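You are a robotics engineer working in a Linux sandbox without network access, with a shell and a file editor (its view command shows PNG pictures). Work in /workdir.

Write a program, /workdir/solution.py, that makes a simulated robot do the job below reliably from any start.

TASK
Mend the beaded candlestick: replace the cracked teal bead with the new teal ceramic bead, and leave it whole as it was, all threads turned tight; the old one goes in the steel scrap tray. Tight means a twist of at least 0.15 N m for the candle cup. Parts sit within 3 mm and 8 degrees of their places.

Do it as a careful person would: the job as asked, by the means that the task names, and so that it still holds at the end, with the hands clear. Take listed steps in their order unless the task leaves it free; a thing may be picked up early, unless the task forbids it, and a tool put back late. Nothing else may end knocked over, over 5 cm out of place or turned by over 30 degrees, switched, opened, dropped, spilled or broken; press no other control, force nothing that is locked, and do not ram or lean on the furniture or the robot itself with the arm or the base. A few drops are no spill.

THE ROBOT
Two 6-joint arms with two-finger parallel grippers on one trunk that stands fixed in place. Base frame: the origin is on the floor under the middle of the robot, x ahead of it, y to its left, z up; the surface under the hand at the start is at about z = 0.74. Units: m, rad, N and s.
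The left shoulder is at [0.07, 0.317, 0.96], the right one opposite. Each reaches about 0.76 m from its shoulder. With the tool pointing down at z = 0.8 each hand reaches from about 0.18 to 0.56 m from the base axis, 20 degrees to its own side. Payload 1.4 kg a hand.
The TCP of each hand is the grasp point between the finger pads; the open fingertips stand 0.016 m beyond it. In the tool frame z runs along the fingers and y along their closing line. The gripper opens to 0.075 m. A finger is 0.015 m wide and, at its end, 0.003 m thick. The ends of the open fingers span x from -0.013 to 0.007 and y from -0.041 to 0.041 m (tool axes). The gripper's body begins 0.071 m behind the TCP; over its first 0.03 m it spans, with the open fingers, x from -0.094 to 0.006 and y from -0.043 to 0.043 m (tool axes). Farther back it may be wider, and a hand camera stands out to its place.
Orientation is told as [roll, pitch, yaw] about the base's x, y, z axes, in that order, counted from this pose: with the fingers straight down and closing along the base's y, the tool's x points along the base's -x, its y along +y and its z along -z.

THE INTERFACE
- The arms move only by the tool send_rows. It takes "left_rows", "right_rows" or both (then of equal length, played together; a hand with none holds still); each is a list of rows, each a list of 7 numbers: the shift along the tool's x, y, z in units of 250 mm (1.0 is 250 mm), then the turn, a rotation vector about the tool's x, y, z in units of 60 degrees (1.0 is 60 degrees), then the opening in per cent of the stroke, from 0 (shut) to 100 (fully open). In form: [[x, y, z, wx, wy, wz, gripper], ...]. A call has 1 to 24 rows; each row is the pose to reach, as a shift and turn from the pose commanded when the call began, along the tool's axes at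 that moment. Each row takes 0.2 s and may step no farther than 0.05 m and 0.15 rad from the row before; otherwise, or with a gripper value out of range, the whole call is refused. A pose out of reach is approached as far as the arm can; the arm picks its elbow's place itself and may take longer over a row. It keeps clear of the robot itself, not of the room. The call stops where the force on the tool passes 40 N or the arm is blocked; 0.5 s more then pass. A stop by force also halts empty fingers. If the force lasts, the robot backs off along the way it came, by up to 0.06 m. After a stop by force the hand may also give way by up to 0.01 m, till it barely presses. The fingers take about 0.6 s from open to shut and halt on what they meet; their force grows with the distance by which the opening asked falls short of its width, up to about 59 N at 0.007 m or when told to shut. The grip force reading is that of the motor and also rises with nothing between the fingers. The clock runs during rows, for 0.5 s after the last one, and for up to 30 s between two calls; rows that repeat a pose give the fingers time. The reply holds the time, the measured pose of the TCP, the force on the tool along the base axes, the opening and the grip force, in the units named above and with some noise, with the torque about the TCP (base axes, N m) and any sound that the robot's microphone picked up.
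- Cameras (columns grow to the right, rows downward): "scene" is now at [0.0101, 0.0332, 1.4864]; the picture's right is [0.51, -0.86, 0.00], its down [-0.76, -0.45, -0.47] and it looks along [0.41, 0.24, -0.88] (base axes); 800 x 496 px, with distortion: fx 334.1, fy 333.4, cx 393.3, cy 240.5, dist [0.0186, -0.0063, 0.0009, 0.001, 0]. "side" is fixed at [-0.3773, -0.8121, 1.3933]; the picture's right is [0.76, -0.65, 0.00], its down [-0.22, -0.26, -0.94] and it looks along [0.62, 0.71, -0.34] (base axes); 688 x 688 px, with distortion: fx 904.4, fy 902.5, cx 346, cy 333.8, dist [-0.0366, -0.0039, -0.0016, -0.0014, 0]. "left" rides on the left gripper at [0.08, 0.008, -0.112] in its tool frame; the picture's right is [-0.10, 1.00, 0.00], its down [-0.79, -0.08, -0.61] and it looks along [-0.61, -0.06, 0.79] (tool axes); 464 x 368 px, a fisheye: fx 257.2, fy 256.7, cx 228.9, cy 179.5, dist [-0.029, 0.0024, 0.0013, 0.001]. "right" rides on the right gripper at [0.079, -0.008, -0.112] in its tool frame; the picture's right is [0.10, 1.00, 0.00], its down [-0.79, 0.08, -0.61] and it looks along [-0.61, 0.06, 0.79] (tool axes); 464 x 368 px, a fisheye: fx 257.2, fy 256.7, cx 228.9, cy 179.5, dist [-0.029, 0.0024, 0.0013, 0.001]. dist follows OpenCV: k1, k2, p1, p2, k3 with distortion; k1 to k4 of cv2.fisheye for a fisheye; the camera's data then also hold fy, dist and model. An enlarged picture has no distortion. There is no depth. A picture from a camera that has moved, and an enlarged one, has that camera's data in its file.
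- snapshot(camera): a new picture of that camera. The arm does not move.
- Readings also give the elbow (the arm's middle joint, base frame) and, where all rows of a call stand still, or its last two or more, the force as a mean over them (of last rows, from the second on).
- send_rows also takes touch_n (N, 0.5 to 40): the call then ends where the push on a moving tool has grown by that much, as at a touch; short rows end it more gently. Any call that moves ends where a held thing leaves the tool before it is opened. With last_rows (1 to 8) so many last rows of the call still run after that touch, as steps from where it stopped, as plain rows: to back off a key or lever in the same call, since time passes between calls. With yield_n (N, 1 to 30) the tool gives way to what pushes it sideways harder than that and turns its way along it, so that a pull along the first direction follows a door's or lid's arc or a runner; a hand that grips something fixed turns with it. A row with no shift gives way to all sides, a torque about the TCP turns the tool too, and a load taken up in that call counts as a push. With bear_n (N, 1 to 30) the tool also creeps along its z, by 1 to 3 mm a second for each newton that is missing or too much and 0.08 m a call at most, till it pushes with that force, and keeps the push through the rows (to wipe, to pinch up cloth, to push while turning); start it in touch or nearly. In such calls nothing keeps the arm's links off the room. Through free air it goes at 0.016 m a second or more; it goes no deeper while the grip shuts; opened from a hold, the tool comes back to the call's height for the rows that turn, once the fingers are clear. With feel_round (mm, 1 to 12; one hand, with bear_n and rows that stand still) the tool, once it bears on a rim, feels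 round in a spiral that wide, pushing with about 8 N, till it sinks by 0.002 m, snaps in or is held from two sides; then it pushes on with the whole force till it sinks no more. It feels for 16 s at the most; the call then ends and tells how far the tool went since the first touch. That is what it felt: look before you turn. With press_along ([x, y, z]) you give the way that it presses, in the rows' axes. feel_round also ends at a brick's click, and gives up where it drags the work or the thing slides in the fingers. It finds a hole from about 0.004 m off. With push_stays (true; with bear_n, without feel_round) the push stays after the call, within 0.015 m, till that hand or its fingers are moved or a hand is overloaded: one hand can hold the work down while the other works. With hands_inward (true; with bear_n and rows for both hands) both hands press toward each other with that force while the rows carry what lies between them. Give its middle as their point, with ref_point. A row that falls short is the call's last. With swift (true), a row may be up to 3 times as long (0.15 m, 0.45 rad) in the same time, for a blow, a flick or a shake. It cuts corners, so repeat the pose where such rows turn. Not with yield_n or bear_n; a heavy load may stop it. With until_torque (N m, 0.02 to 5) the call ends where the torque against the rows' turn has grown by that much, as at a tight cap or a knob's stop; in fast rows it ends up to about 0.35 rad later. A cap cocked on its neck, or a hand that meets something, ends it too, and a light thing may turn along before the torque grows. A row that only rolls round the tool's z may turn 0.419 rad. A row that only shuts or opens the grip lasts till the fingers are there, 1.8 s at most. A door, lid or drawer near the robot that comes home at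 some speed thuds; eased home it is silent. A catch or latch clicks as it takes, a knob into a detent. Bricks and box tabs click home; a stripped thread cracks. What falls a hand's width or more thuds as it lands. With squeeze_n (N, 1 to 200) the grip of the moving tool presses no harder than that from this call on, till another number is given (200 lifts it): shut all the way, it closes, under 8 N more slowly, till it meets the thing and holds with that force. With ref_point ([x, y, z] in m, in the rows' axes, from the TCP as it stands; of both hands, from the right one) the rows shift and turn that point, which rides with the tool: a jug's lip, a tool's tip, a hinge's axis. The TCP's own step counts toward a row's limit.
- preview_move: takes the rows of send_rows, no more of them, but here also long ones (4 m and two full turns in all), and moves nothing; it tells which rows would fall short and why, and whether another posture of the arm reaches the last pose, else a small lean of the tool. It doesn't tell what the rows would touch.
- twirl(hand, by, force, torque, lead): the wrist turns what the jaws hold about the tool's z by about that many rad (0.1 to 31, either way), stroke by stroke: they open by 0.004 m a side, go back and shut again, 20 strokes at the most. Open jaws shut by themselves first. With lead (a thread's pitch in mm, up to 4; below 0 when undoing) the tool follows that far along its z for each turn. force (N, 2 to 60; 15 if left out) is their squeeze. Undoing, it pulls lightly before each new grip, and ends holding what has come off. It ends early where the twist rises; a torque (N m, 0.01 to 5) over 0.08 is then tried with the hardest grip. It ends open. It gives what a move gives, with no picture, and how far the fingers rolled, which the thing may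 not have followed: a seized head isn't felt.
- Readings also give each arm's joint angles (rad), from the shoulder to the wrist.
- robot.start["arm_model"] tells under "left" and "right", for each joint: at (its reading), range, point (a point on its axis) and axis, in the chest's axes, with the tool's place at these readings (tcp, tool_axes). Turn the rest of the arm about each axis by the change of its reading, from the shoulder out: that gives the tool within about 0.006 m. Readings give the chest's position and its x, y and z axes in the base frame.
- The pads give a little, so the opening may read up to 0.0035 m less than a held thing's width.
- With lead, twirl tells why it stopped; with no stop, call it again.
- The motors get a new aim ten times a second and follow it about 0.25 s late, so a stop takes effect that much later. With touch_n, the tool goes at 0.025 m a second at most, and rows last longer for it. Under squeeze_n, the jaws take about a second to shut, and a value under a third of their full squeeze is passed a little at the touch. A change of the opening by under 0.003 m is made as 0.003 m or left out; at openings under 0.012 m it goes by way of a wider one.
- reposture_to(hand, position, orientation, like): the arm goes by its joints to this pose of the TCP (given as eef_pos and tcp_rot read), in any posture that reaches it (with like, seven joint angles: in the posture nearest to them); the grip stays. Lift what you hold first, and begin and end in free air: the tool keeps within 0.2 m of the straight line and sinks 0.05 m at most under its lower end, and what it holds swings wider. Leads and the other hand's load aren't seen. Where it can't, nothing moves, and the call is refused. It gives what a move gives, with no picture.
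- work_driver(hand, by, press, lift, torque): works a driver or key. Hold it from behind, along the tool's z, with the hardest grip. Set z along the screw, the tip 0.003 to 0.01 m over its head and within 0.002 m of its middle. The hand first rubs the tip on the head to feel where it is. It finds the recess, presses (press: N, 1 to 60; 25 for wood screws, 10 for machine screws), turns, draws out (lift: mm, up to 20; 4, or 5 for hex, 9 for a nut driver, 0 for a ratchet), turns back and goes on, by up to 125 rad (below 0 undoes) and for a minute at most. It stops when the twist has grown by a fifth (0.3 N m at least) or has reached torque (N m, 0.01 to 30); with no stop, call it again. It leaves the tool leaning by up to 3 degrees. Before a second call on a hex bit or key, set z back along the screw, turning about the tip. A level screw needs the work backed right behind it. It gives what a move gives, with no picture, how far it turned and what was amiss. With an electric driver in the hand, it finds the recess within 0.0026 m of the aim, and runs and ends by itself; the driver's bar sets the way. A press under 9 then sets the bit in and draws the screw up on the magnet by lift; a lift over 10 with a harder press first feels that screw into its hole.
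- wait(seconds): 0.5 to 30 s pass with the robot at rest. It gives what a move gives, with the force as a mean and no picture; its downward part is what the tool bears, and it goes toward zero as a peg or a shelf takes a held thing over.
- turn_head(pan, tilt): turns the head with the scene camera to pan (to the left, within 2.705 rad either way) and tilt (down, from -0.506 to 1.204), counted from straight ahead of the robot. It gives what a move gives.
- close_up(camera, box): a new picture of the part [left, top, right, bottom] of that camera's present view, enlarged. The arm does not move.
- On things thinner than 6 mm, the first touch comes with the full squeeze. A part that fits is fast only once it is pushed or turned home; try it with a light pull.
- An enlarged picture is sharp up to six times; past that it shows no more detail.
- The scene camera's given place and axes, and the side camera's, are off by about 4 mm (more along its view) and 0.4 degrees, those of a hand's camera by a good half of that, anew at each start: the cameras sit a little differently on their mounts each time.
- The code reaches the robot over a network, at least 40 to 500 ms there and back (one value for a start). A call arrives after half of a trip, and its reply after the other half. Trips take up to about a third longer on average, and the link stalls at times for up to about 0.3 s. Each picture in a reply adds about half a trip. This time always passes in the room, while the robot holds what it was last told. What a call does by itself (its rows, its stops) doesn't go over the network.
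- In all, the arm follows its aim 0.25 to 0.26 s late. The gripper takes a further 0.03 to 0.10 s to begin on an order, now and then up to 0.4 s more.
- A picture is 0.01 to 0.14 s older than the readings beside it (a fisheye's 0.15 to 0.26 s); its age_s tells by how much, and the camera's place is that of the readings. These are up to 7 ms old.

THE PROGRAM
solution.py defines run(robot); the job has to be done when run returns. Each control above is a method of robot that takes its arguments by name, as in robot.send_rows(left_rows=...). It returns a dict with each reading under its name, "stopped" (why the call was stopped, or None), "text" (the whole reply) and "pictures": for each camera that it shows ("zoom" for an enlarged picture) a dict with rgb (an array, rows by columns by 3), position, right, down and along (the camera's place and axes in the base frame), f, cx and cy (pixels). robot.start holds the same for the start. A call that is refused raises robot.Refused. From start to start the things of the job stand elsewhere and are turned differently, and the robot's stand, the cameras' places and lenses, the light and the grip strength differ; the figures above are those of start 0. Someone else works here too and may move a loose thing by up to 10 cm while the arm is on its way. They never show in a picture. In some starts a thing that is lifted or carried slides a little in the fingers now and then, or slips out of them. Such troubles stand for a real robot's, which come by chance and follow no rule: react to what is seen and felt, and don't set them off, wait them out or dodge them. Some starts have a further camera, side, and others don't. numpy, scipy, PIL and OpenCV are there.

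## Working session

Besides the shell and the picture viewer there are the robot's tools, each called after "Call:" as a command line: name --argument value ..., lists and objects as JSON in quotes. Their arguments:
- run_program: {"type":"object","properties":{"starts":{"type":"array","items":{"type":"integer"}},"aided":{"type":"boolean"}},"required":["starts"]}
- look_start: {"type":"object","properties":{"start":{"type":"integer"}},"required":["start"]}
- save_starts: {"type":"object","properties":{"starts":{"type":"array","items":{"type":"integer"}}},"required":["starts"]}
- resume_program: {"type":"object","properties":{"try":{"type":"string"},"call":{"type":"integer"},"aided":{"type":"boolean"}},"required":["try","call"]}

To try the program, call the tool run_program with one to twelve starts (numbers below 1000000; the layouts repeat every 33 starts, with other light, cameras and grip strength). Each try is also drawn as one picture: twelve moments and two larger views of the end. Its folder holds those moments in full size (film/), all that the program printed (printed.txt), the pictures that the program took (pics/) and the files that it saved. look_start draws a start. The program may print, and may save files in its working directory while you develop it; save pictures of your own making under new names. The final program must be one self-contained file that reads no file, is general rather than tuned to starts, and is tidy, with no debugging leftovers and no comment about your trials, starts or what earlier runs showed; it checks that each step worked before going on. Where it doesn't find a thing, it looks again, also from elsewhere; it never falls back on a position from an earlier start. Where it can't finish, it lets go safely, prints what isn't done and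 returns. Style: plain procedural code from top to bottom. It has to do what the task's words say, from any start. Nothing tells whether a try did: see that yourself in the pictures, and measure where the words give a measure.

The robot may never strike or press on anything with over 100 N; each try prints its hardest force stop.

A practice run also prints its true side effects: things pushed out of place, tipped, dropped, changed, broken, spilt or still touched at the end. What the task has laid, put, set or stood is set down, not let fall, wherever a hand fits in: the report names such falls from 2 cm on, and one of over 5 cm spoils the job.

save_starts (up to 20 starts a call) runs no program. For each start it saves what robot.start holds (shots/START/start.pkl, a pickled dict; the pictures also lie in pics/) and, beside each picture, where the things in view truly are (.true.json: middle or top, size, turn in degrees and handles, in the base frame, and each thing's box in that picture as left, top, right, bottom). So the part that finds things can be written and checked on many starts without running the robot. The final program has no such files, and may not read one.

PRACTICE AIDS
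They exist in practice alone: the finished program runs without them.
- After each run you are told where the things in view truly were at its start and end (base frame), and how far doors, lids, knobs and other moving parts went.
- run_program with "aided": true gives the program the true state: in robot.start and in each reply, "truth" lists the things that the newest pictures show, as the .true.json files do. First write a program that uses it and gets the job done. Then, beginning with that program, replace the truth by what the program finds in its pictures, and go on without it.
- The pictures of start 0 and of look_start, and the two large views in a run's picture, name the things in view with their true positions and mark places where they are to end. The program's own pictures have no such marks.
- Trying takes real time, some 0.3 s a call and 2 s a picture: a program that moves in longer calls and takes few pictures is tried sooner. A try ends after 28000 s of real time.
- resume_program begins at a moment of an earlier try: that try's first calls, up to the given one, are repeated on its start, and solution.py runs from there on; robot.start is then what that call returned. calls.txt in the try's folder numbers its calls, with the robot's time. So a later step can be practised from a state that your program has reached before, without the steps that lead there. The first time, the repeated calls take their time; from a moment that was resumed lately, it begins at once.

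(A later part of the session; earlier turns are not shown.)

```bash
cd /workdir; ls; ls dev dev/src; wc -l dev/src/*.py; cat solution.py | head -80
```

```text
__pycache__
dev
pics
runs
shots
solution.py
start0
dev:
P1.pkl
__pycache__
bad.py
build.sh
c.png
cal.pkl
cal2.pkl
core.py
dbg.py
e1.py
e10.py
e11.py
e12.py
e2.py
e3.py
e4.py
e5.py
e6.py
e7.py
e8.py
e9.py
ed.py
final_v1.py
fit2.pkl
fit4.pkl
fit6.pkl
hdr.py
lib0.py
m.png
m0.png
m1.png
m2.png
main.py
mont.py
rests.pkl
shapes.py
showbest.py
showfit.py
showrest.py
slides.py
src
src_v1
src_v2
src_v3
src_v4
src_v5
st3.pkl
st4.pkl
summ.py
summ.txt
summ2.py
t1.py
t10.py
t11.py
t12.py
t13.py
t14.py
t15.py
t16.py
t17.py
t2.py
t3.py
t4.py
t4b.py
t5.py
t6.py
t7.py
t8.py
t9.py
t_abs.py
t_abs2.py
t_cand.py
t_cand_truth.py
t_cup.py
t_diff.py
t_rest.py
t_rests.py
t_stretch.py
t_survey.py
t_tint.py
t_wood.py
vis.py
x_prev.py
x_survey.py

dev/src:
1_head.py
2_vision.py
3_arms.py
4_bench.py
5_steps.py
  189 dev/src/1_head.py
  219 dev/src/2_vision.py
  357 dev/src/3_arms.py
  307 dev/src/4_bench.py
  587 dev/src/5_steps.py
 1659 total
"""Mend the beaded candlestick: swap its cracked teal bead for the new one and screw the cup tight.

The head camera maps the bench. The hand cameras place each part exactly, by fitting its known
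outline to the edges in an enlarged picture. Lengths are in m, except in the outlines (mm).
"""
import time
from itertools import takewhile
from types import SimpleNamespace

import cv2
import numpy as np
from scipy.spatial.transform import Rotation
import sys; sys.path.insert(0, '/workdir/dev'); import dbg  #DEV

MM = 0.001
UP = np.array([0.0, 0.0, 1.0])
FINGERS_DOWN = np.diag([-1.0, 1.0, -1.0])
JOINTS = [0, 1, 3, 4, 5, 6]   # the readings that belong to real joints
STROKE = 0.075                # of the gripper
FINGERTIP = 0.0155            # beyond the TCP
PALM = 0.0615                 # free depth behind the TCP

FOOT_TOP = 0.022
ROD_TOP = 0.154
THREAD_START = 0.149          # height of the cup's base where it takes the thread
PITCH = 0.001
TRAY = np.array([0.13, 0.11, 0.02])
BROKEN = ["blue", "spacer", "old", "spacer", "red", "white", "cup"]
MENDED = ["blue", "spacer", "new", "spacer", "red", "white", "cup"]

WORK_RADIUS = 0.395           # within this, an upright hand reaches over the rod
CRUISE = 0.21                 # height of the TCP over the table that clears the candlestick
LOW = 0.085                   # the same where nothing tall is in the way
HOVER = 0.06                  # of the hand over the place where it grips
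TWISTS = (0.0, 0.4, -0.4, 0.8, -0.8, 1.2, -1.2, 1.55, -1.55)   # wrist rolls to choose from
LEANS = (0.0, 0.15, 0.3, 0.45, 0.6)                            # outward leans of the fingers
SWINGS = LEANS + (-0.15, -0.3, -0.45, -0.6)
HALF_TWIST = 1.8              # wrist roll to either side in a screwing stroke
BEAD_SQUEEZE = 40             # N
CUP_SQUEEZE = 50              # N
TIGHT = 0.33                  # N m: twice what is asked, and less than turns the foot on the bench
STANDING = 0.35               # a part tilted by less than this stands on its end
MOST_STEPS = 60
MOST_MISHAPS = 12

CELL = 0.0025
GRID = np.dstack(np.meshgrid(np.arange(0.15, 0.92, CELL), np.arange(-0.7, 0.75, CELL), indexing="ij"))
CIRCLE = np.stack([f(np.linspace(0, 2 * np.pi, 96, endpoint=False)) for f in (np.cos, np.sin)], 1)


class Mishap(Exception):
    """A step failed in a way that a new look and another try may mend."""


class Stuck(Exception):
    """The job cannot go on."""


# ---------------------------------------------------------------- shapes
# A shape has solids (profiles of radius and height, turned about z), rings (radius, height),
# lines (3-D polylines) and hiders (solids that only cover the rest).

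def bead(colour, radius, height, side, end, tip, rings=()):
    """A barrel-shaped bead; tip is how high above its base the fingertips take it."""
    a = np.linspace(-np.pi / 2, np.pi / 2, 25)
    profile = np.c_[radius * np.abs(np.cos(a)) ** (2 / side),
                    height / 2 * (1 + np.sign(a) * np.abs(np.sin(a)) ** (2 / end))]
    return SimpleNamespace(colour=colour, width=2 * radius * MM, radius=radius * MM, height=height * MM,
                           waist=height / 2 * MM, tip=tip * MM, solids=[profile * MM],
                           rings=[np.array(ring) * MM for ring in rings])


PARTS = {
    "blue": bead("blue", 19.7, 25, 6.4, 2.2, 4),
    "spacer": bead("brass", 13.4, 12, 4.0, 2.7, 2, rings=[(4.8, 11.9), (4.8, 0.1)]),
    "old": bead("teal", 21.6, 31, 6.2, 2.7, 6),
    "new": bead("teal", 21.6, 31, 6.2, 2.7, 7),
    "red": bead("red", 17.6, 23, 6.5, 2.35, 3.5),
    "white": bead("white", 14.08, 18, 5.2, 3.6, 2.5),
    "cup": SimpleNamespace(
```

```bash
cd /workdir; cat dev/src/1_head.py; cat dev/src/5_steps.py
```

```text
"""Mend the beaded candlestick: swap its cracked teal bead for the new one and screw the cup tight.

The head camera maps the bench. The hand cameras place each part exactly, by fitting its known
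outline to the edges in an enlarged picture. Lengths are in m, except in the outlines (mm).
"""
import time
from itertools import takewhile
from types import SimpleNamespace

import cv2
import numpy as np
from scipy.spatial.transform import Rotation
import sys; sys.path.insert(0, '/workdir/dev'); import dbg  #DEV

MM = 0.001
UP = np.array([0.0, 0.0, 1.0])
FINGERS_DOWN = np.diag([-1.0, 1.0, -1.0])
JOINTS = [0, 1, 3, 4, 5, 6]   # the readings that belong to real joints
STROKE = 0.075                # of the gripper
FINGERTIP = 0.0155            # beyond the TCP
PALM = 0.0615                 # free depth behind the TCP

FOOT_TOP = 0.022
ROD_TOP = 0.154
THREAD_START = 0.149          # height of the cup's base where it takes the thread
PITCH = 0.001
TRAY = np.array([0.13, 0.11, 0.02])
BROKEN = ["blue", "spacer", "old", "spacer", "red", "white", "cup"]
MENDED = ["blue", "spacer", "new", "spacer", "red", "white", "cup"]

WORK_RADIUS = 0.395           # within this, an upright hand reaches over the rod
CRUISE = 0.21                 # height of the TCP over the table that clears the candlestick
LOW = 0.085                   # the same where nothing tall is in the way
HOVER = 0.06                  # of the hand over the place where it grips
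TWISTS = (0.0, 0.4, -0.4, 0.8, -0.8, 1.2, -1.2, 1.55, -1.55)   # wrist rolls to choose from
LEANS = (0.0, 0.15, 0.3, 0.45, 0.6)                            # outward leans of the fingers
SWINGS = LEANS + (-0.15, -0.3, -0.45, -0.6)
HALF_TWIST = 1.8              # wrist roll to either side in a screwing stroke
BEAD_SQUEEZE = 40             # N
CUP_SQUEEZE = 50              # N
TIGHT = 0.33                  # N m: twice what is asked, and less than turns the foot on the bench
STANDING = 0.35               # a part tilted by less than this stands on its end
MOST_STEPS = 60
MOST_MISHAPS = 12

CELL = 0.0025
GRID = np.dstack(np.meshgrid(np.arange(0.15, 0.92, CELL), np.arange(-0.7, 0.75, CELL), indexing="ij"))
CIRCLE = np.stack([f(np.linspace(0, 2 * np.pi, 96, endpoint=False)) for f in (np.cos, np.sin)], 1)


class Mishap(Exception):
    """A step failed in a way that a new look and another try may mend."""


class Stuck(Exception):
    """The job cannot go on."""


# ---------------------------------------------------------------- shapes
# A shape has solids (profiles of radius and height, turned about z), rings (radius, height),
# lines (3-D polylines) and hiders (solids that only cover the rest).

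def bead(colour, radius, height, side, end, tip, rings=()):
    """A barrel-shaped bead; tip is how high above its base the fingertips take it."""
    a = np.linspace(-np.pi / 2, np.pi / 2, 25)
    profile = np.c_[radius * np.abs(np.cos(a)) ** (2 / side),
                    height / 2 * (1 + np.sign(a) * np.abs(np.sin(a)) ** (2 / end))]
    return SimpleNamespace(colour=colour, width=2 * radius * MM, radius=radius * MM, height=height * MM,
                           waist=height / 2 * MM, tip=tip * MM, solids=[profile * MM],
                           rings=[np.array(ring) * MM for ring in rings])


PARTS = {
    "blue": bead("blue", 19.7, 25, 6.4, 2.2, 4),
    "spacer": bead("brass", 13.4, 12, 4.0, 2.7, 2, rings=[(4.8, 11.9), (4.8, 0.1)]),
    "old": bead("teal", 21.6, 31, 6.2, 2.7, 6),
    "new": bead("teal", 21.6, 31, 6.2, 2.7, 7),
    "red": bead("red", 17.6, 23, 6.5, 2.35, 3.5),
    "white": bead("white", 14.08, 18, 5.2, 3.6, 2.5),
    "cup": SimpleNamespace(
        colour="brass", width=29.5 * MM, radius=23.5 * MM, height=38 * MM, waist=12 * MM, tip=17.5 * MM,
        solids=[np.array(p) * MM for p in ([(8.9, 0), (8.9, 12)], [(8.9, 7), (21.8, 10.5), (23.5, 13)],
                                           [(14.4, 10.5), (14.4, 37)], [(15.5, 36), (15.5, 38)])],
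        rings=[np.array((10.9, 38)) * MM]),
}
FOOT = [np.array(p) * MM for p in ([(49.95, 1.5), (49.95, 8)], [(43, 11.2), (39.8, 13.5), (18, 18.1)],
                                   [(18, 18.1), (14, 22)])]
ROD = np.array([(2.5, 22), (2.5, 153), (1.6, 154)]) * MM


def seat(stack):
    """Height over the table at which the next part would sit on this stack."""
    return FOOT_TOP + sum(PARTS[name].height for name in stack)


def raised(solids, height):
    return [s + [0, height] for s in solids]


def part_shape(name):
    return {"solids": PARTS[name].solids, "rings": PARTS[name].rings}


def stick_shape(stack, with_beads=False):
    """The candlestick. Its beads have play on the rod, so for exact work they only hide things."""
    beads = [s for i, name in enumerate(stack) if name != "cup"
             for s in raised(PARTS[name].solids, seat(stack[:i]))]
    shape = {"solids": FOOT + [ROD], "rings": []}
    if "cup" in stack:
        shape = {"solids": FOOT + raised(PARTS["cup"].solids, seat(stack[:-1])),
                 "rings": raised(PARTS["cup"].rings, seat(stack[:-1]))}
    if with_beads:
        return {**shape, "solids": shape["solids"] + beads}
    return {**shape, "hiders": [s + [1.5 * MM, 0] for s in beads]}


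def finger_shape(gap):
    """The edges of both fingertips that the hand's camera sees, in the tool frame."""
    y = gap / 2 / MM
    edges = ([(x, y, z) for x, z in ((5.7, 15.6), (-3, 15.7), (-5.1, 15), (-8, 12), (-11, 8.6), (-17.8, 0.9))],
             [(6.7, y + 2.95, 13.8), (6.7, y + 7, -9)], [(6.7, y + 1.3, 15.3), (6.7, y + 2.3, 15.2)])
    return {"lines": [np.array(edge) * [MM, side * MM, MM] for side in (-1, 1) for edge in edges]}


def surface(profile, circle=CIRCLE):
    """Points all over the solid that a profile sweeps."""
    heights = np.repeat(profile[:, None, 1:], len(circle), 1)
    return np.concatenate([profile[:, None, :1] * circle, heights], 2).reshape(-1, 3)


def extent(shape, place, axes=np.eye(3)):
    points = [surface(s, CIRCLE[::6]) for s in shape.get("solids", [])] + shape.get("lines", [])
    return np.concatenate(points) @ axes.T + place


def tilt_of(name, axis):
    """How far a part with this axis is from standing. A bead stands on either end."""
    return np.arccos(np.clip(axis[2] if name == "cup" else abs(axis[2]), -1, 1))


def resting_axes(name):
    """The ways in which a part may rest on the table: standing, lying, and for the cup also askew or upturned."""
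    ways = ((0, 1), (np.pi, 1), (0.68, 12), (1.85, 12)) if name == "cup" else ((0, 1), (np.pi / 2, 6))
    return [turn(UP * k * np.pi / 6) @ turn([0, tilt, 0]) for tilt, count in ways for k in range(count)]


def base_place(name, spot, axes):
    """Where the base of a part is that rests with these axes, its waist over a spot of the table."""
    offset = -axes[:, 2] * PARTS[name].waist
    return spot + offset - UP * extent(part_shape(name), offset, axes)[:, 2].min()


def spot_of(name, found):
    """The spot of the table under the waist of a part that rests where it was found."""
    return found.place - base_place(name, np.zeros(3), found.axes)


def width_across(name, part_axes, tool):
    """How wide a part is between the fingers: at its usual grip if it stands, else over all."""
    if tilt_of(name, part_axes[:, 2]) < STANDING:
        return PARTS[name].width
    return np.ptp(extent(part_shape(name), np.zeros(3), part_axes) @ tool[:, 1])


# ---------------------------------------------------------------- rotations

def turn(vector):
    return cv2.Rodrigues(np.asarray(vector, float))[0]


def turn_of(axes):
    return Rotation.from_matrix(axes).as_rotvec()


def facing(yaw, lean=0.0):
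    """Tool axes with the fingers down, leaning out by lean toward the heading yaw."""
    return turn(UP * yaw) @ FINGERS_DOWN @ turn([0, -lean, 0])


def yaw_and_lean(axes):
    yaw = np.arctan2(-axes[0, 1], axes[1, 1])
    return yaw, np.arctan2(axes[:2, 2] @ [np.cos(yaw), np.sin(yaw)], -axes[2, 2])


def apart(a, b):
    """Distance along the table."""
    return np.linalg.norm((np.asarray(a)[..., :2] - np.asarray(b)[..., :2]), axis=-1)


# ---------------------------------------------------------------- picking and placing

def open_gap(name):
    return min(PARTS[name].width + 0.018, STROKE)


def loose_grip(job, name, spot, axes):
    """The TCP's place and the opening for taking a loose part. One that lies is taken at its waist."""
    if name not in job.lying:
        return grip_point(spot, PARTS[name].tip, axes), open_gap(name)
    part_axes = job.lying[name]
    waist = base_place(name, spot, part_axes) + part_axes[:, 2] * PARTS[name].waist
    return grip_point(spot, waist[2] - spot[2] - 0.01, axes), width_across(name, part_axes, axes) + 0.016


def pick_up(arm, name, axes):
    """Take a part from the table, homing in on it with the hand's camera.

    Returns False if it rests otherwise than was thought, so that the grip has to be planned anew.
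    """
    job, shape = arm.job, part_shape(name)
    spot, part_axes = job.loose[name], job.lying.get(name, np.eye(3))
    dbg.log('== pick', name, arm.name, np.round(spot * 1000), np.round(yaw_and_lean(axes), 2), np.round(part_axes[:, 2], 2))  #DEV
    take_turn(arm)
    tcp, gap = loose_grip(job, name, spot, axes)
    travel(arm, tcp + UP * HOVER, axes, gap)
    if arm.tips is None:
        find_fingertips(arm)
    rise = 0.002 if arm.sightings else 0.008
    found = fit_resting(hand_zoom(arm, extent(shape, spot), 0.025), name, spot, 0.025, rise)
    found = found or fit_resting(hand_zoom(arm, extent(shape, spot), 0.03), name, spot, 0.03, 0.008)
    if found is None:
        job.lost, job.in_vain = name, job.in_vain + [spot]
        raise Mishap(f"the {name} part is not where it was")
    note_part(job, name, found)
    dbg.log('   at', np.round(spot_of(name, found) * 1000, 1), np.round(found.axes[:, 2], 2))  #DEV
    if tilt_of(name, job.lying.get(name, np.eye(3))[:, 2] @ part_axes) > 0.25 or apart(job.loose[name], spot) > 0.025:
        return False
    tcp = loose_grip(job, name, spot_of(name, found), axes)[0]
    if apart(tcp, pose(arm)[0]) > 0.004:
        move(arm, np.r_[tcp[:2], pose(arm)[0][2]], axes)
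    settle(arm, tcp + UP * 0.012, axes, 0.004)
    pic = hand_zoom(arm, extent(shape, found.place, found.axes), 0.006)
    found = fit(pic, shape, found.place, found.axes, reach=0.006, rise=rise, tilt=0.03)
    dbg.log('   at', np.round(spot_of(name, found) * 1000, 1), np.round(found.axes[:, 2], 2))  #DEV
    if not is_part(pic, name, found, 0.33):
        raise Mishap(f"the {name} part is not where it was")
    settle(arm, loose_grip(job, name, spot_of(name, found), axes)[0], axes, 0.0015)
    shut(arm, name, found.place, found.axes if name in job.lying else np.eye(3))
    del job.loose[name]
    return True


def set_down(arm, place, axes):
    """Lower the held part onto a place until it bears there, and let it go."""
    job, name = arm.job, arm.held
    dbg.log('== set', name, arm.name, np.round(place * 1000), np.round(yaw_and_lean(axes), 2))  #DEV
    travel(arm, grip_point(place, PARTS[name].tip, axes) + UP * HOVER, axes)
    see_held(arm, hand_zoom(arm, held_extent(arm), 0.012))
    points = held_extent(arm)
    lowest = min(points[:, 2].min(), extent(finger_shape(arm.width), *pose(arm))[:, 2].min() - 0.001)
    goal = pose(arm)[0] + place - np.r_[points.mean(0)[:2], lowest]
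    move(arm, goal + UP * 0.008, axes, 0.015)
    move(arm, goal - UP * 0.001, axes, 0.004)
    job.loose[name], job.lying[name] = place, axes @ arm.grasp[1]
    if tilt_of(name, job.lying[name][:, 2]) < (STANDING if name == "cup" else 0.8):
        del job.lying[name]
    release(arm, arm.width + 0.012)
    move(arm, goal + UP * 0.05, axes, 0.015)


def tilts_left(name, held_axis):
    """For each lean of the hand, the tilt of a part that has this axis in the tool frame."""
    return np.array([tilt_of(name, facing(0.0, lean) @ held_axis) for lean in SWINGS])


def put_by(arm, taker):
    """Stand the held part as upright as may be on a free place where the taker's upright hand can have it."""
    job, name = arm.job, arm.held
    part, onward = PARTS[name], job.tray[0] if name == "old" else job.stick

    def cost(places):
        distance = polar(taker, places)[1]
        awkward = np.maximum(0, distance - 0.41) + np.maximum(0, 0.28 - distance) + np.maximum(0, 0.28 - places[:, 0])
        crowding = sum(np.maximum(0, 0.1 - apart(places, other)) for other in job.loose.values())
        hemmed = np.maximum(0, 0.08 - room_at(job, places))
        way = (apart(places, pose(arm)[0]) + apart(places, onward)) / 2
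        poor = (apart(places, job.stick) < 0.11) | (distance > 0.47)
        usable = (polar(arm, places)[1] < 0.6) & (places[:, 0] > 0.23)
        return np.where(usable, way + 3 * crowding + 2 * awkward + 2 * hemmed + poor, np.inf)

    for snug in (False, True):
        places = free_places(job, part.radius - 0.012 * snug, cost)
        for k in np.argsort(tilts_left(name, arm.grasp[1][:, 2]) + 0.1 * np.abs(SWINGS))[:4]:
            for place in places:
                axes = best_grip(arm, [place], part.tip, arm.width + 0.012, leans=[SWINGS[k]])
                if axes is not None and (snug or best_grip(taker, [place], part.tip, open_gap(name)) is not None):
                    return set_down(arm, place, axes)
    raise Stuck(f"there is no room to set the {name} part down")


def bring(taker, name):
    """Take a part that lies on its side, or is out of the taker's upright reach, and stand it on a better place."""
    job, plans = taker.job, []
    spot, axis = job.loose[name], job.lying.get(name, np.eye(3))[:, 2]
    for arm in job.arms:
        bearing, twists = polar(arm, spot)[0], TWISTS
        if abs(axis[2]) < 0.94:
            twists = np.arctan2(axis[1], axis[0]) - bearing + np.arange(-4, 5) * np.pi / 2
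        for axes in [facing(bearing + twist, lean) for twist in twists if abs(twist) < 1.75 for lean in SWINGS]:
            yaw, lean = yaw_and_lean(axes)
            cost = (tilts_left(name, axes.T @ axis).min() + 0.2 * abs(lean) + 0.02 * abs(yaw - bearing)
                    + 0.15 * (arm is not job.worker) + 0.3 * times_failed(job, spot, axes))
            plans.append((cost, arm, axes))
    columns = obstacles(job, name)
    for least in (0.005, -0.005):
        for _, arm, axes in sorted(plans, key=lambda plan: plan[0]):
            tcp, gap = loose_grip(job, name, spot, axes)
            if room_for(arm, columns, tcp, axes, gap) > least:
                if pick_up(arm, name, axes):
                    put_by(arm, taker)
                return
    raise Stuck(f"no hand reaches the {name} part")


def fetch(arm, name):
    """Take a loose part with the hand upright, or else bring that a step nearer. Returns whether it is held."""
    job = arm.job
    axes = None if name in job.lying else best_grip(arm, [job.loose[name]], PARTS[name].tip, open_gap(name), name)
    if axes is None:
        bring(arm, name)
        return False
    return pick_up(arm, name, axes)


def tray_place(arm):
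< truncated lines 326-436 >
...k on the rod."""
    return facing(polar(arm, arm.job.stick)[0] + twist)


def spare_twist(job):
    """A wrist roll that changes with each mishap at the candlestick, so that the next try has another view."""
    return (0.0, 0.5, -0.5)[sum(apart(place, job.stick) < 0.03 for place, _ in job.shunned) % 3]


def see_top_part(arm, name, height, reach=0.008):
    """Look at the candlestick and at the part whose base is at about this height on its rod."""
    job = arm.job
    stick = extent(stick_shape([]), job.stick)
    pic = hand_zoom(arm, np.r_[stick, extent(part_shape(name), job.stick + UP * height)], reach)
    foot = see_stick(arm, pic, reach, raised(PARTS[name].solids, height))
    found = fit(pic, part_shape(name), foot + UP * height, reach=0.005, tilt=0.01)
    dbg.log('   top', name, np.round((found.place - foot) * 1000, 2), 'expected %.1f' % (height * 1000))  #DEV
    is_there = apart(found.place, foot) < 0.004 and abs(found.place[2] - foot[2] - height) < 0.005
    return found.place if is_part(pic, name, found) and is_there else None


def see_cup(arm, reach=0.008):
    """The cup's place on the rod. Its height over the foot's base is noted."""
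    place = see_top_part(arm, "cup", arm.job.cup_height, reach)
    if place is None:
        raise Mishap("the cup is not on the rod")
    arm.job.cup_height = place[2] - arm.job.stick[2]
    return place


def twist_to(arm, tcp, twist, rise=0.0, step=0.2, **options):
    """Roll the hand about the upright through tcp. Returns whether it was stopped early."""
    start, end = yaw_and_lean(pose(arm)[1])[0], polar(arm, tcp)[0] + twist
    count = int(np.clip(np.ceil(abs(end - start) / step), 1, 24))
    end = start + np.clip(end - start, -count * step, count * step)
    stopped = play(arm, [(tcp + UP * rise * k / count, facing(start + (end - start) * k / count))
                         for k in range(1, count + 1)], **options)
    if "bear_n" in options and not stopped:
        play(arm, [pose(arm)] * 5, bear_n=1)
    return stopped


def regrip_cup(arm, twist):
    """Let the cup go, roll the wrist back and take it anew. Returns the cup's height on the rod."""
    job, tip = arm.job, PARTS["cup"].tip
    if arm.held:
        release(arm, open_gap("cup"))
        clear = grip_point(job.stick + UP * job.cup_height, tip + 0.004, FINGERS_DOWN)
        move(arm, clear)
        twist_to(arm, clear, twist, step=0.3, swift=True)
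    else:
        take_turn(arm)
        travel(arm, job.stick + UP * CRUISE, over_rod(arm, twist), STROKE)
        move(arm, grip_point(see_cup(arm, 0.025), tip + 0.004, FINGERS_DOWN), over_rod(arm, twist), 0.015)
    place = see_cup(arm)
    settle(arm, grip_point(place, tip, FINGERS_DOWN), over_rod(arm, twist), 0.002)
    shut(arm, "cup", place)
    return job.cup_height


def unscrew_cup(arm):
    """Undo the cup stroke by stroke until it lifts off. While it is tight, the foot is pressed onto the table."""
    lead, heights = PITCH * HALF_TWIST / np.pi, []
    for _ in range(24):
        heights.append(regrip_cup(arm, -HALF_TWIST))
        if heights[-1] > THREAD_START - 0.0001 and lifts_off(arm, heights[-1]):
            return
        loose = heights[-1] > heights[0] + 0.0002 or heights[-1] > THREAD_START - 0.004
        dbg.log('unscrew', len(heights), '%.2f' % (heights[-1] * 1000), loose)  #DEV
        stopped = twist_to(arm, pose(arm)[0], HALF_TWIST, lead, **({"until_torque": 0.08} if loose else {"bear_n": 15}))
        stalled = loose and len(heights) > 1 and heights[-1] < heights[-2] + 0.2 * lead
        if (stopped or stalled or heights[-1] + lead > THREAD_START - 0.0001) and lifts_off(arm, heights[-1] + lead):
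            return
    raise Stuck("the cup does not come off")


def lifts_off(arm, height):
    """Try the cup with a light pull. If the foot would come along, set it back without a push to the side."""
    start = pose(arm)[0]
    move(arm, start + UP * 0.007, step=0.003)
    went = pose(arm)[0] - start
    if went[2] > 0.002 and ROD_TOP + see_over_rod(arm)[2] > height + 0.0015:
        return True
    move(arm, pose(arm)[0] + np.r_[went[:2], -0.007], step=0.003)
    return False


def grip_on_rod(arm, name):
    """Take the top bead of the stack, low ones so high up that the rod stays clear of the palm."""
    job, axes = arm.job, over_rod(arm, spare_twist(arm.job))
    height = seat(job.stack[:-1])
    tip = max(PARTS[name].tip, ROD_TOP - PALM - FINGERTIP - height + 0.001)
    take_turn(arm)
    travel(arm, job.stick + UP * 0.19, axes, open_gap(name))
    for reach, above in ((0.025, 0.012), (0.006, 0.0)):
        place = see_top_part(arm, name, height, reach)
        if place is None:
            raise Mishap(f"the {name} part is not on the rod")
        place[2] = job.stick[2] + height
        if apart(place, pose(arm)[0]) > 0.004:
            move(arm, np.r_[place[:2], pose(arm)[0][2]], axes)
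        settle(arm, grip_point(place, tip, axes) + UP * above, axes, 0.004 if above else 0.0015)
    shut(arm, name, place)


def take_off(arm):
    """Take the top part off the rod: the old bead to the tray, the others to a place near by."""
    job, name = arm.job, arm.job.stack[-1]
    dbg.log('== take off', name)  #DEV
    if name == "cup":
        unscrew_cup(arm)
    else:
        grip_on_rod(arm, name)
    job.stack.pop()
    move(arm, np.r_[pose(arm)[0][:2], job.table + CRUISE - 0.005], step=0.012)
    if name == "old":
        put_in_tray(arm)
    else:
        put_by(arm, arm)


def see_over_rod(arm):
    """How far the held part's base is from the top of the rod."""
    job = arm.job
    pic = hand_zoom(arm, np.r_[extent(stick_shape([]), job.stick), held_extent(arm)], 0.015)
    found = see_held(arm, pic)
    if found is None or found.axes[2, 2] < np.cos(0.1):
        raise Mishap(f"the {arm.held} part does not sit straight in the fingers")
    grown = [s + [0.003, 0] for s in PARTS[arm.held].solids]
    foot = see_stick(arm, pic, 0.022, raised(grown, found.place[2] - job.stick[2]))
    dbg.log('   over', np.round((found.place - foot - UP * ROD_TOP) * 1000, 1))  #DEV
    return found.place - foot - UP * ROD_TOP


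def onto_rod(arm, axes, depth):
    """Line the held part up over the rod and lower it by so much onto it."""
    job = arm.job
    travel(arm, job.stick + UP * (ROD_TOP + 0.016) - axes @ arm.grasp[0], axes)
    for nudge in (0.0, 0.0, 0.0015, -0.0015):
        aim = axes[:, 0] * nudge + UP * 0.006
        for _ in range(4):
            miss = see_over_rod(arm) - aim
            if np.linalg.norm(miss[:2]) < 0.001 and abs(miss[2]) < 0.011:
                break
            move(arm, pose(arm)[0] - miss, axes)
            miss = np.zeros(3)
        hover = pose(arm)[0] - miss
        move(arm, hover - UP * (0.006 + depth), axes, 0.003)
        miss = see_over_rod(arm)
        if miss[2] < -0.003 and np.linalg.norm(miss[:2]) < 0.004:
            return miss
        move(arm, hover + UP * 0.003, axes)
    raise Mishap(f"the {arm.held} part does not go onto the rod")


def put_on(arm):
    """Lower the held part down the rod to its seat. The cup stays in the hand, on its thread."""
    job, name = arm.job, arm.held
    dbg.log('== put on', name)  #DEV
    if name == "cup":
        onto_rod(arm, over_rod(arm, HALF_TWIST), ROD_TOP - THREAD_START + 0.001)
        job.stack.append(name)
        job.cup_height = THREAD_START
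        return
    axes, height = over_rod(arm, spare_twist(job)), seat(job.stack)
    miss = onto_rod(arm, axes, 0.008)
    goal = pose(arm)[0] - miss + UP * (height - ROD_TOP)
    goal[2] = max(goal[2], job.stick[2] + ROD_TOP - PALM)
    move(arm, goal + UP * 0.004, axes, 0.012)
    move(arm, goal, axes, 0.004)
    job.lost, job.loose[name] = name, job.stick
    release(arm, arm.width + 0.012)
    move(arm, np.r_[goal[:2], job.table + 0.19], axes, 0.02)
    if not found_on_rod(arm):
        raise Mishap(f"the {name} part has not come to its seat")


def found_on_rod(arm):
    """Look whether the part that last left the fingers sits on the rod, and if so add it to the stack."""
    job, name = arm.job, arm.job.lost
    height = THREAD_START if name == "cup" else seat(job.stack)
    if see_top_part(arm, name, height, 0.015) is None:
        return False
    job.stack.append(name)
    del job.loose[name]
    job.lost, job.cup_height = None, THREAD_START
    return True


def take_from_tip(arm):
    """If the lost part has caught askew on the tip of the rod, lift it off and stand it on the table."""
    job, name = arm.job, arm.job.lost
    part, shape, tip = PARTS[name], part_shape(name), job.stick + UP * (ROD_TOP - 0.003)
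    pic = hand_zoom(arm, extent(shape, tip), 0.02)
    fits = [fit(pic, shape, tip, turn([*slant, 0]), reach=0.008, rise=0.003, tilt=0.2, spread=12)
            for slant in [(0, 0), *(0.3 * CIRCLE[::16]), *(0.55 * CIRCLE[::8])]]
    found = max(fits, key=lambda found: found.score)
    dbg.log('   tip', name, np.round((found.place - tip) * 1000, 1), np.round(found.axes[:, 2], 2), sorted(np.round([f.score for f in fits], 2))[-5:])  #DEV
    if apart(found.place, tip) > 0.008 or not is_part(pic, name, found):
        return False
    slant = np.arctan2(found.axes[1, 2], found.axes[0, 2]) - polar(arm, tip)[0]
    axes = over_rod(arm, (slant + np.pi / 2) % np.pi - np.pi / 2)
    tcp = grip_point(found.place + found.axes[:, 2] * (part.tip + 0.004), -0.006, axes)
    move(arm, np.r_[tcp[:2], pose(arm)[0][2]], axes)
    settle(arm, tcp, axes)
    shut(arm, name, found.place, found.axes)
    del job.loose[name]
    job.lost = None
    move(arm, np.r_[tcp[:2], job.table + CRUISE - 0.005], step=0.012)
    put_by(arm, arm)
    return True


def search_rod(arm):
    """Look for the lost part on the rod. Returns whether it was there."""
    take_turn(arm)
    travel(arm, arm.job.stick + UP * CRUISE, over_rod(arm, spare_twist(arm.job)), STROKE)
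    return found_on_rod(arm) or take_from_tip(arm)


def screw_tight(arm):
    """Run the cup down its thread, and tighten it while pressing the foot onto the table."""
    job, lead = arm.job, PITCH * HALF_TWIST / np.pi
    home, heights = seat(job.stack[:-1]), []
    for _ in range(30):
        heights.append(job.cup_height if arm.held and not heights else regrip_cup(arm, HALF_TWIST))
        dbg.log('screw', len(heights), '%.2f' % (heights[-1] * 1000))  #DEV
        if len(heights) > 5 and heights[-1] > heights[-5] - lead:
            break
        tcp = pose(arm)[0]
        if heights[-1] > home + lead + 0.0007:
            twist_to(arm, tcp, -HALF_TWIST, -lead - 0.0005, until_torque=0.15)
        elif twist_to(arm, tcp, -HALF_TWIST, -lead, 0.1, until_torque=TIGHT, bear_n=20) and is_tight(arm, home):
            job.tight = True
            release(arm, open_gap("cup"))
            move(arm, job.stick + UP * CRUISE, step=0.015)
            return
    raise Mishap("the cup does not run down its thread and get tight")


def is_tight(arm, home):
    """With a new grip, a tight cup at its seat stops a slow turn almost at once."""
    height = regrip_cup(arm, 0.6)
    start = yaw_and_lean(pose(arm)[1])[0]  #DEV
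    stopped = twist_to(arm, pose(arm)[0], -0.6, step=0.05, until_torque=TIGHT - 0.05, bear_n=20)
    dbg.log('tight?', '%.2f' % (height * 1000), stopped, 'turned %.2f' % (start - yaw_and_lean(pose(arm)[1])[0]))  #DEV
    return stopped and abs(height - home) < 0.0012


# ---------------------------------------------------------------- the job

def empty_hand(arm):
    """Get the hand off the candlestick, and stand what it holds on the table."""
    job = arm.job
    if arm.held == "cup" and "cup" in job.stack:
        move(arm, np.r_[pose(arm)[0][:2], job.table + job.cup_height + arm.grasp[0][2]], step=0.004)
        release(arm, STROKE)
    if job.stick is not None and apart(pose(arm)[0], job.stick) < 0.03:
        move(arm, np.r_[pose(arm)[0][:2], max(pose(arm)[0][2], job.table + CRUISE)], step=0.012)
    if arm.held:
        put_by(arm, arm)


def take_stock(job):
    """At the start, after a mishap and at the end: empty the hands, and look afresh where everything is."""
    for arm in job.arms:
        empty_hand(arm)
    if job.lost and apart(job.loose[job.lost], job.stick) < 0.05:
        search_rod(job.worker)
    missing = find_things(job)
    job.lost = missing[0] if missing and job.learnt and missing[0] in job.loose else None
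    if missing and not (job.lost and search_rod(job.worker)):
        raise Stuck(f"the {missing[0]}{' part' * (missing[0] in PARTS)} is nowhere to be seen")
    if job.home is None and not job.learnt:
        job.worker = min(job.arms, key=lambda arm: polar(arm, job.stick)[1])
    job.unsure = bool(missing)


def next_step(job):
    """Do what the state of the job calls for."""
    arm = job.worker
    if job.unsure:
        take_stock(job)
    elif job.stack == BROKEN and polar(arm, job.stick)[1] > WORK_RADIUS + 0.012 * job.learnt:
        bring_near(arm)
    elif not job.learnt:
        learn_arm(arm)
    elif "old" in job.stack:
        take_off(arm)
    elif not scrapped(job):
        arm = tray_arm(job)
        if fetch(arm, "old"):
            put_in_tray(arm)
    elif job.stack != MENDED:
        if fetch(arm, MENDED[len(job.stack)]):
            put_on(arm)
    elif not job.tight:
        screw_tight(arm)
        dbg.measure_twist(job, arm, globals())  #DEV
    elif job.home is not None:
        if apart(job.stick, job.home) > 0.015:
            shift_stick(arm, np.r_[job.home[:2], job.table])
        job.home = None
    else:
        take_stock(job)
        job.done = scrapped(job)


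def give_up(job, reason):
    """Set down what is held, take the hands away, and tell what is left to do."""
    for arm in job.arms:
        for step in (empty_hand, tuck):
            try:
                step(arm)
            except (Mishap, Stuck) as trouble:
                print(f"The {arm.name} hand could not get clear: {trouble}.")
    left = ["the cracked bead is not in the tray"] * (not scrapped(job))
    left += ["the candlestick is not rebuilt with the new bead"] * (job.stack != MENDED)
    left += ["the cup is not tight"] * (not job.tight)
    print(f"Not done, because {reason}: {', '.join(left) or 'the last check is open'}.")
    dbg.log('!! STUCK', reason)  #DEV


def run(robot):
    job, mishaps = new_job(robot), 0
    dbg.begin(job, globals())  #DEV
    for _ in range(MOST_STEPS):
        try:
            next_step(job)
        except Stuck as trouble:
            return give_up(job, trouble)
        except Mishap as mishap:
            dbg.log('!! MISHAP', mishap)  #DEV
            mishaps += 1
            if mishaps > MOST_MISHAPS:
                return give_up(job, mishap)
            print(f"Looking again, because {mishap}.")
            job.unsure, job.shunned = True, job.shunned + ([job.aim] if job.aim else [])
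        if job.done:
            return print("Done: the new bead is on, the cup is tight and the cracked bead is in the tray.")
    return give_up(job, "it takes too many steps")
```

```bash
cd /workdir; sed -n 135,250p dev/src/5_steps.py; tail -40 solution.py; diff <(sed 's/  #DEV//' dev/final_v1.py) <(cat dev/src/*.py | grep -v '#DEV') 
```

```text
def tray_place(arm):
    """A place in the tray and tool axes with which this arm gets the old bead there, or None."""
    middle, tray_axes = arm.job.tray
    toward = tray_axes.T @ np.r_[arm.points[0, :2] - middle[:2], 0]
    for room, leans in (([0, 0, 0], LEANS[:4]), ([0.02, 0.012, 0], LEANS), ([0, 0, 0], LEANS[4:])):
        place = middle + tray_axes @ np.clip(toward, np.negative(room), room) + UP * 0.002
        axes = best_grip(arm, [place], PARTS["old"].tip, PARTS["old"].width + 0.012, "old", leans)
        if axes is not None:
            return place, axes
    return None


def tray_arm(job):
    """The arm that takes the old bead to the tray. It keeps that task for as long as it reaches there."""
    for arm in sorted(job.arms, key=lambda arm: arm is not (job.carrier or job.worker)):
        if tray_place(arm):
            job.carrier = arm
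            return arm
    raise Stuck("no hand reaches the tray")


def put_in_tray(arm):
    """Set the held bead down in the tray, or where the other arm can take it there."""
    job = arm.job
    if tray_arm(job) is arm:
        place, axes = tray_place(arm)
        travel(arm, *way_up(arm, grip_point(place, PARTS["old"].tip, axes), axes)[1])
        if not spot_tray(job, look_down(job, arm)):
            raise Mishap("the tray is not where it was")
    if tray_arm(job) is arm:
        set_down(arm, *tray_place(arm))
    else:
        put_by(arm, tray_arm(job))


# ---------------------------------------------------------------- the whole candlestick

def shift_stick(arm, goal):
    """Carry the whole candlestick by its cup, just clear of the table."""
    job, cup_base = arm.job, seat(arm.job.stack[:-1])
    dbg.log('== shift stick', np.round(job.stick * 1000), np.round(goal * 1000))  #DEV
    tip = cup_base + PARTS["cup"].tip
    axes = best_grip(arm, [job.stick, goal], tip, open_gap("cup"), "stick", LEANS)
    if axes is None:
        raise Stuck("the hand does not reach the candlestick")
    take_turn(arm)
    travel(arm, grip_point(job.stick, tip, axes) + UP * 0.04, axes, STROKE)
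    if arm.tips is None:
        find_fingertips(arm)
    for height in (0.012, 0.0):
        found = look_at_whole_stick(arm)[1]
        cup = found.place + found.axes[:, 2] * cup_base
        job.stick = cup - UP * cup_base
        settle(arm, grip_point(job.stick, tip, axes) + UP * height, axes, 0.004 if height else 0.0015)
    shut(arm, "cup", cup)
    job.home = job.stick if job.home is None else job.home
    start, shift = pose(arm)[0], np.r_[(goal - job.stick)[:2], 0]
    move(arm, start + UP * 0.02, axes, 0.005)
    sag, sagging = pose(arm)[0] - start - UP * 0.02, pose(arm)[1]
    move(arm, start + shift + UP * 0.01, axes, 0.01)
    move(arm, start + shift, axes, 0.003)
    move(arm, start + shift + sag, sagging, 0.003)   # the arm springs back as the table takes the weight
    job.stick = job.stick + shift
    release(arm, STROKE)
    move(arm, start + shift + UP * 0.04, axes, 0.015)
    found = look_at_whole_stick(arm)[1]
    job.stick = found.place + (found.axes[:, 2] - UP) * cup_base


def bring_near(arm):
    """Bring the candlestick to where the upright hand can work over it."""
    job = arm.job

    def cost(places):
        distance = polar(arm, places)[1]
        crowding = sum(np.maximum(0, 0.13 - apart(places, other)) for other in job.loose.values())
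        usable = (distance < WORK_RADIUS - 0.012) & (distance > 0.27) & (places[:, 0] > 0.26)
        return np.where(usable, apart(places, job.stick) + crowding, np.inf)

    columns = obstacles(job, "stick")
    for place in free_places(job, 0.05, cost, "stick"):
        way = np.linspace(job.stick, place, 12)[3:]
        if (apart(way[:, None], columns) - columns[:, 2]).min() > 0.06:
            return shift_stick(arm, place)
    raise Stuck("there is no room for the candlestick within reach")


def learn_arm(arm):
    """Calibrate the arm on the candlestick, seen with the wrist rolled three ways, and tie it to the map there."""
    job, mapped = arm.job, arm.job.stick
    take_turn(arm)
    arm.offsets, arm.sightings = np.zeros(6), []
    for twist in (0.0, 1.1, -1.1):
        travel(arm, job.stick + UP * 0.215, over_rod(arm, twist + 0.6 * spare_twist(job)), STROKE)
        if arm.tips is None:
            find_fingertips(arm)
        pic, found = look_at_whole_stick(arm)
        point = found.place + 0.12 * found.axes[:, 2] - pic["position"]
        arm.sightings.append((read_pose(arm), camera_axes(pic) @ point, camera_axes(pic) @ found.axes[:, 2]))
        job.stick, misfit = calibrate(arm)
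    if arm.tips is None or misfit > 2:
        arm.tips = None
        raise Mishap("the views of the candlestick do not agree")
    arm.shift = np.clip(mapped - job.stick, -0.02, 0.02) * [1, 1, 0]
    job.stick, job.table, job.learnt = job.stick + arm.shift, job.stick[2], True
    job.home = job.stick if job.home is None else job.home


# ---------------------------------------------------------------- on the rod

def over_rod(arm, twist):
    """Tool axes for work on the rod."""
    return facing(polar(arm, arm.job.stick)[0] + twist)


    for arm in job.arms:
        for step in (empty_hand, tuck):
            try:
                step(arm)
            except (Mishap, Stuck) as trouble:
                print(f"The {arm.name} hand could not get clear: {trouble}.")
    left = ["the cracked bead is not in the tray"] * (not scrapped(job))
    left += ["the candlestick is not rebuilt with the new bead"] * (job.stack != MENDED)
    left += ["the cup is not tight"] * (not job.tight)
    print(f"Not done, because {reason}: {', '.join(left) or 'the last check is open'}.")
    dbg.log('!! STUCK', reason)  #DEV


def run(robot):
    import pickle
    st=pickle.load(open('/workdir/shots/105/start.pkl','rb')); st.update({k:v for k,v in robot.start.items() if k!='pictures'})
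    class P:
        start=st
        def __getattr__(self,k): return getattr(robot,k)
    job, mishaps = new_job(P()), 0
    job.stack=BROKEN[:4]; job.worker=job.arms[0]; job.arms[0].gap=0.053; job.stick=np.array([.407,.138,.74])
    move(job.worker, np.r_[pose(job.worker)[0][:2], .955])
    v=next(views(job)); spot_tray(job,v); job.stick=np.array([.409,.138,.74]); learn_arm(job.worker)
    job.loose={'new':np.array([.304,.103,.74]),'cup':np.array([.392,.247,.74]),'white':np.array([.362,.025,.74]),'red':job.stick}; job.lost='red'
    dbg.begin(job, globals())  #DEV
    for _ in range(MOST_STEPS):
        try:
            next_step(job)
        except Stuck as trouble:
            return give_up(job, trouble)
        except Mishap as mishap:
            dbg.log('!! MISHAP', mishap)  #DEV
            mishaps += 1
            if mishaps > MOST_MISHAPS:
                return give_up(job, mishap)
            print(f"Looking again, because {mishap}.")
            job.unsure, job.shunned = True, job.shunned + ([job.aim] if job.aim else [])
        if job.done:
            return print("Done: the new bead is on, the cup is tight and the cracked bead is in the tray.")
    return give_up(job, "it takes too many steps")
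962c962
<     """Find the candlestick, the tray and the loose parts, looking again from elsewhere for what is missing.
---
>     """Find the candlestick, the tray and the loose parts, from one view after another. Returns what is missing.
976,977c976
<         missing = ["candlestick"] * (not stick) + ["tray"] * (not tray)
<         missing += [f"{name} part" for name in job.loose if name not in known]
---
>         missing = ["candlestick"] * (not stick) + ["tray"] * (not tray) + sorted(set(job.loose) - set(known))
979,981c978,979
<             job.lost = None
<             return
<     raise Stuck(f"the {missing[0]} is nowhere to be seen")
---
>             break
>     return missing
1484a1483,1512
> def take_from_tip(arm):
>     """If the lost part has caught askew on the tip of the rod, lift it off and stand it on the table."""
>     job, name = arm.job, arm.job.lost
>     part, shape, tip = PARTS[name], part_shape(name), job.stick + UP * (ROD_TOP - 0.003)
>     pic = hand_zoom(arm, extent(shape, tip), 0.02)
>     fits = [fit(pic, shape, tip, turn([*slant, 0]), reach=0.008, rise=0.003, tilt=0.2, spread=12)
>             for slant in [(0, 0), *(0.3 * CIRCLE[::16]), *(0.55 * CIRCLE[::8])]]
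>     found = max(fits, key=lambda found: found.score)
>     if apart(found.place, tip) > 0.008 or not is_part(pic, name, found):
>         return False
>     slant = np.arctan2(found.axes[1, 2], found.axes[0, 2]) - polar(arm, tip)[0]
>     axes = over_rod(arm, (slant + np.pi / 2) % np.pi - np.pi / 2)
>     tcp = grip_point(found.place + found.axes[:, 2] * (part.tip + 0.004), -0.006, axes)
>     move(arm, np.r_[tcp[:2], pose(arm)[0][2]], axes)
>     settle(arm, tcp, axes)
>     shut(arm, name, found.place, found.axes)
>     del job.loose[name]
>     job.lost = None
>     move(arm, np.r_[tcp[:2], job.table + CRUISE - 0.005], step=0.012)
>     put_by(arm, arm)
>     return True
> 
> 
> def search_rod(arm):
>     """Look for the lost part on the rod. Returns whether it was there."""
>     take_turn(arm)
>     travel(arm, arm.job.stick + UP * CRUISE, over_rod(arm, spare_twist(arm.job)), STROKE)
>     return found_on_rod(arm) or take_from_tip(arm)
> 
> 
1526c1554
<     """At the start and after a mishap: empty the hands, and look afresh where everything is."""
---
>     """At the start, after a mishap and at the end: empty the hands, and look afresh where everything is."""
1530,1534c1558,1563
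<         take_turn(job.worker)
<         travel(job.worker, job.stick + UP * CRUISE, over_rod(job.worker, spare_twist(job)), STROKE)
<         found_on_rod(job.worker)
<     find_things(job)
<     if not job.learnt and job.home is None:
---
>         search_rod(job.worker)
>     missing = find_things(job)
>     job.lost = missing[0] if missing and job.learnt and missing[0] in job.loose else None
>     if missing and not (job.lost and search_rod(job.worker)):
>         raise Stuck(f"the {missing[0]}{' part' * (missing[0] in PARTS)} is nowhere to be seen")
>     if job.home is None and not job.learnt:
1536c1565
<     job.unsure = False
---
>     job.unsure = bool(missing)
1564c1593
<         find_things(job)
---
>         take_stock(job)
```

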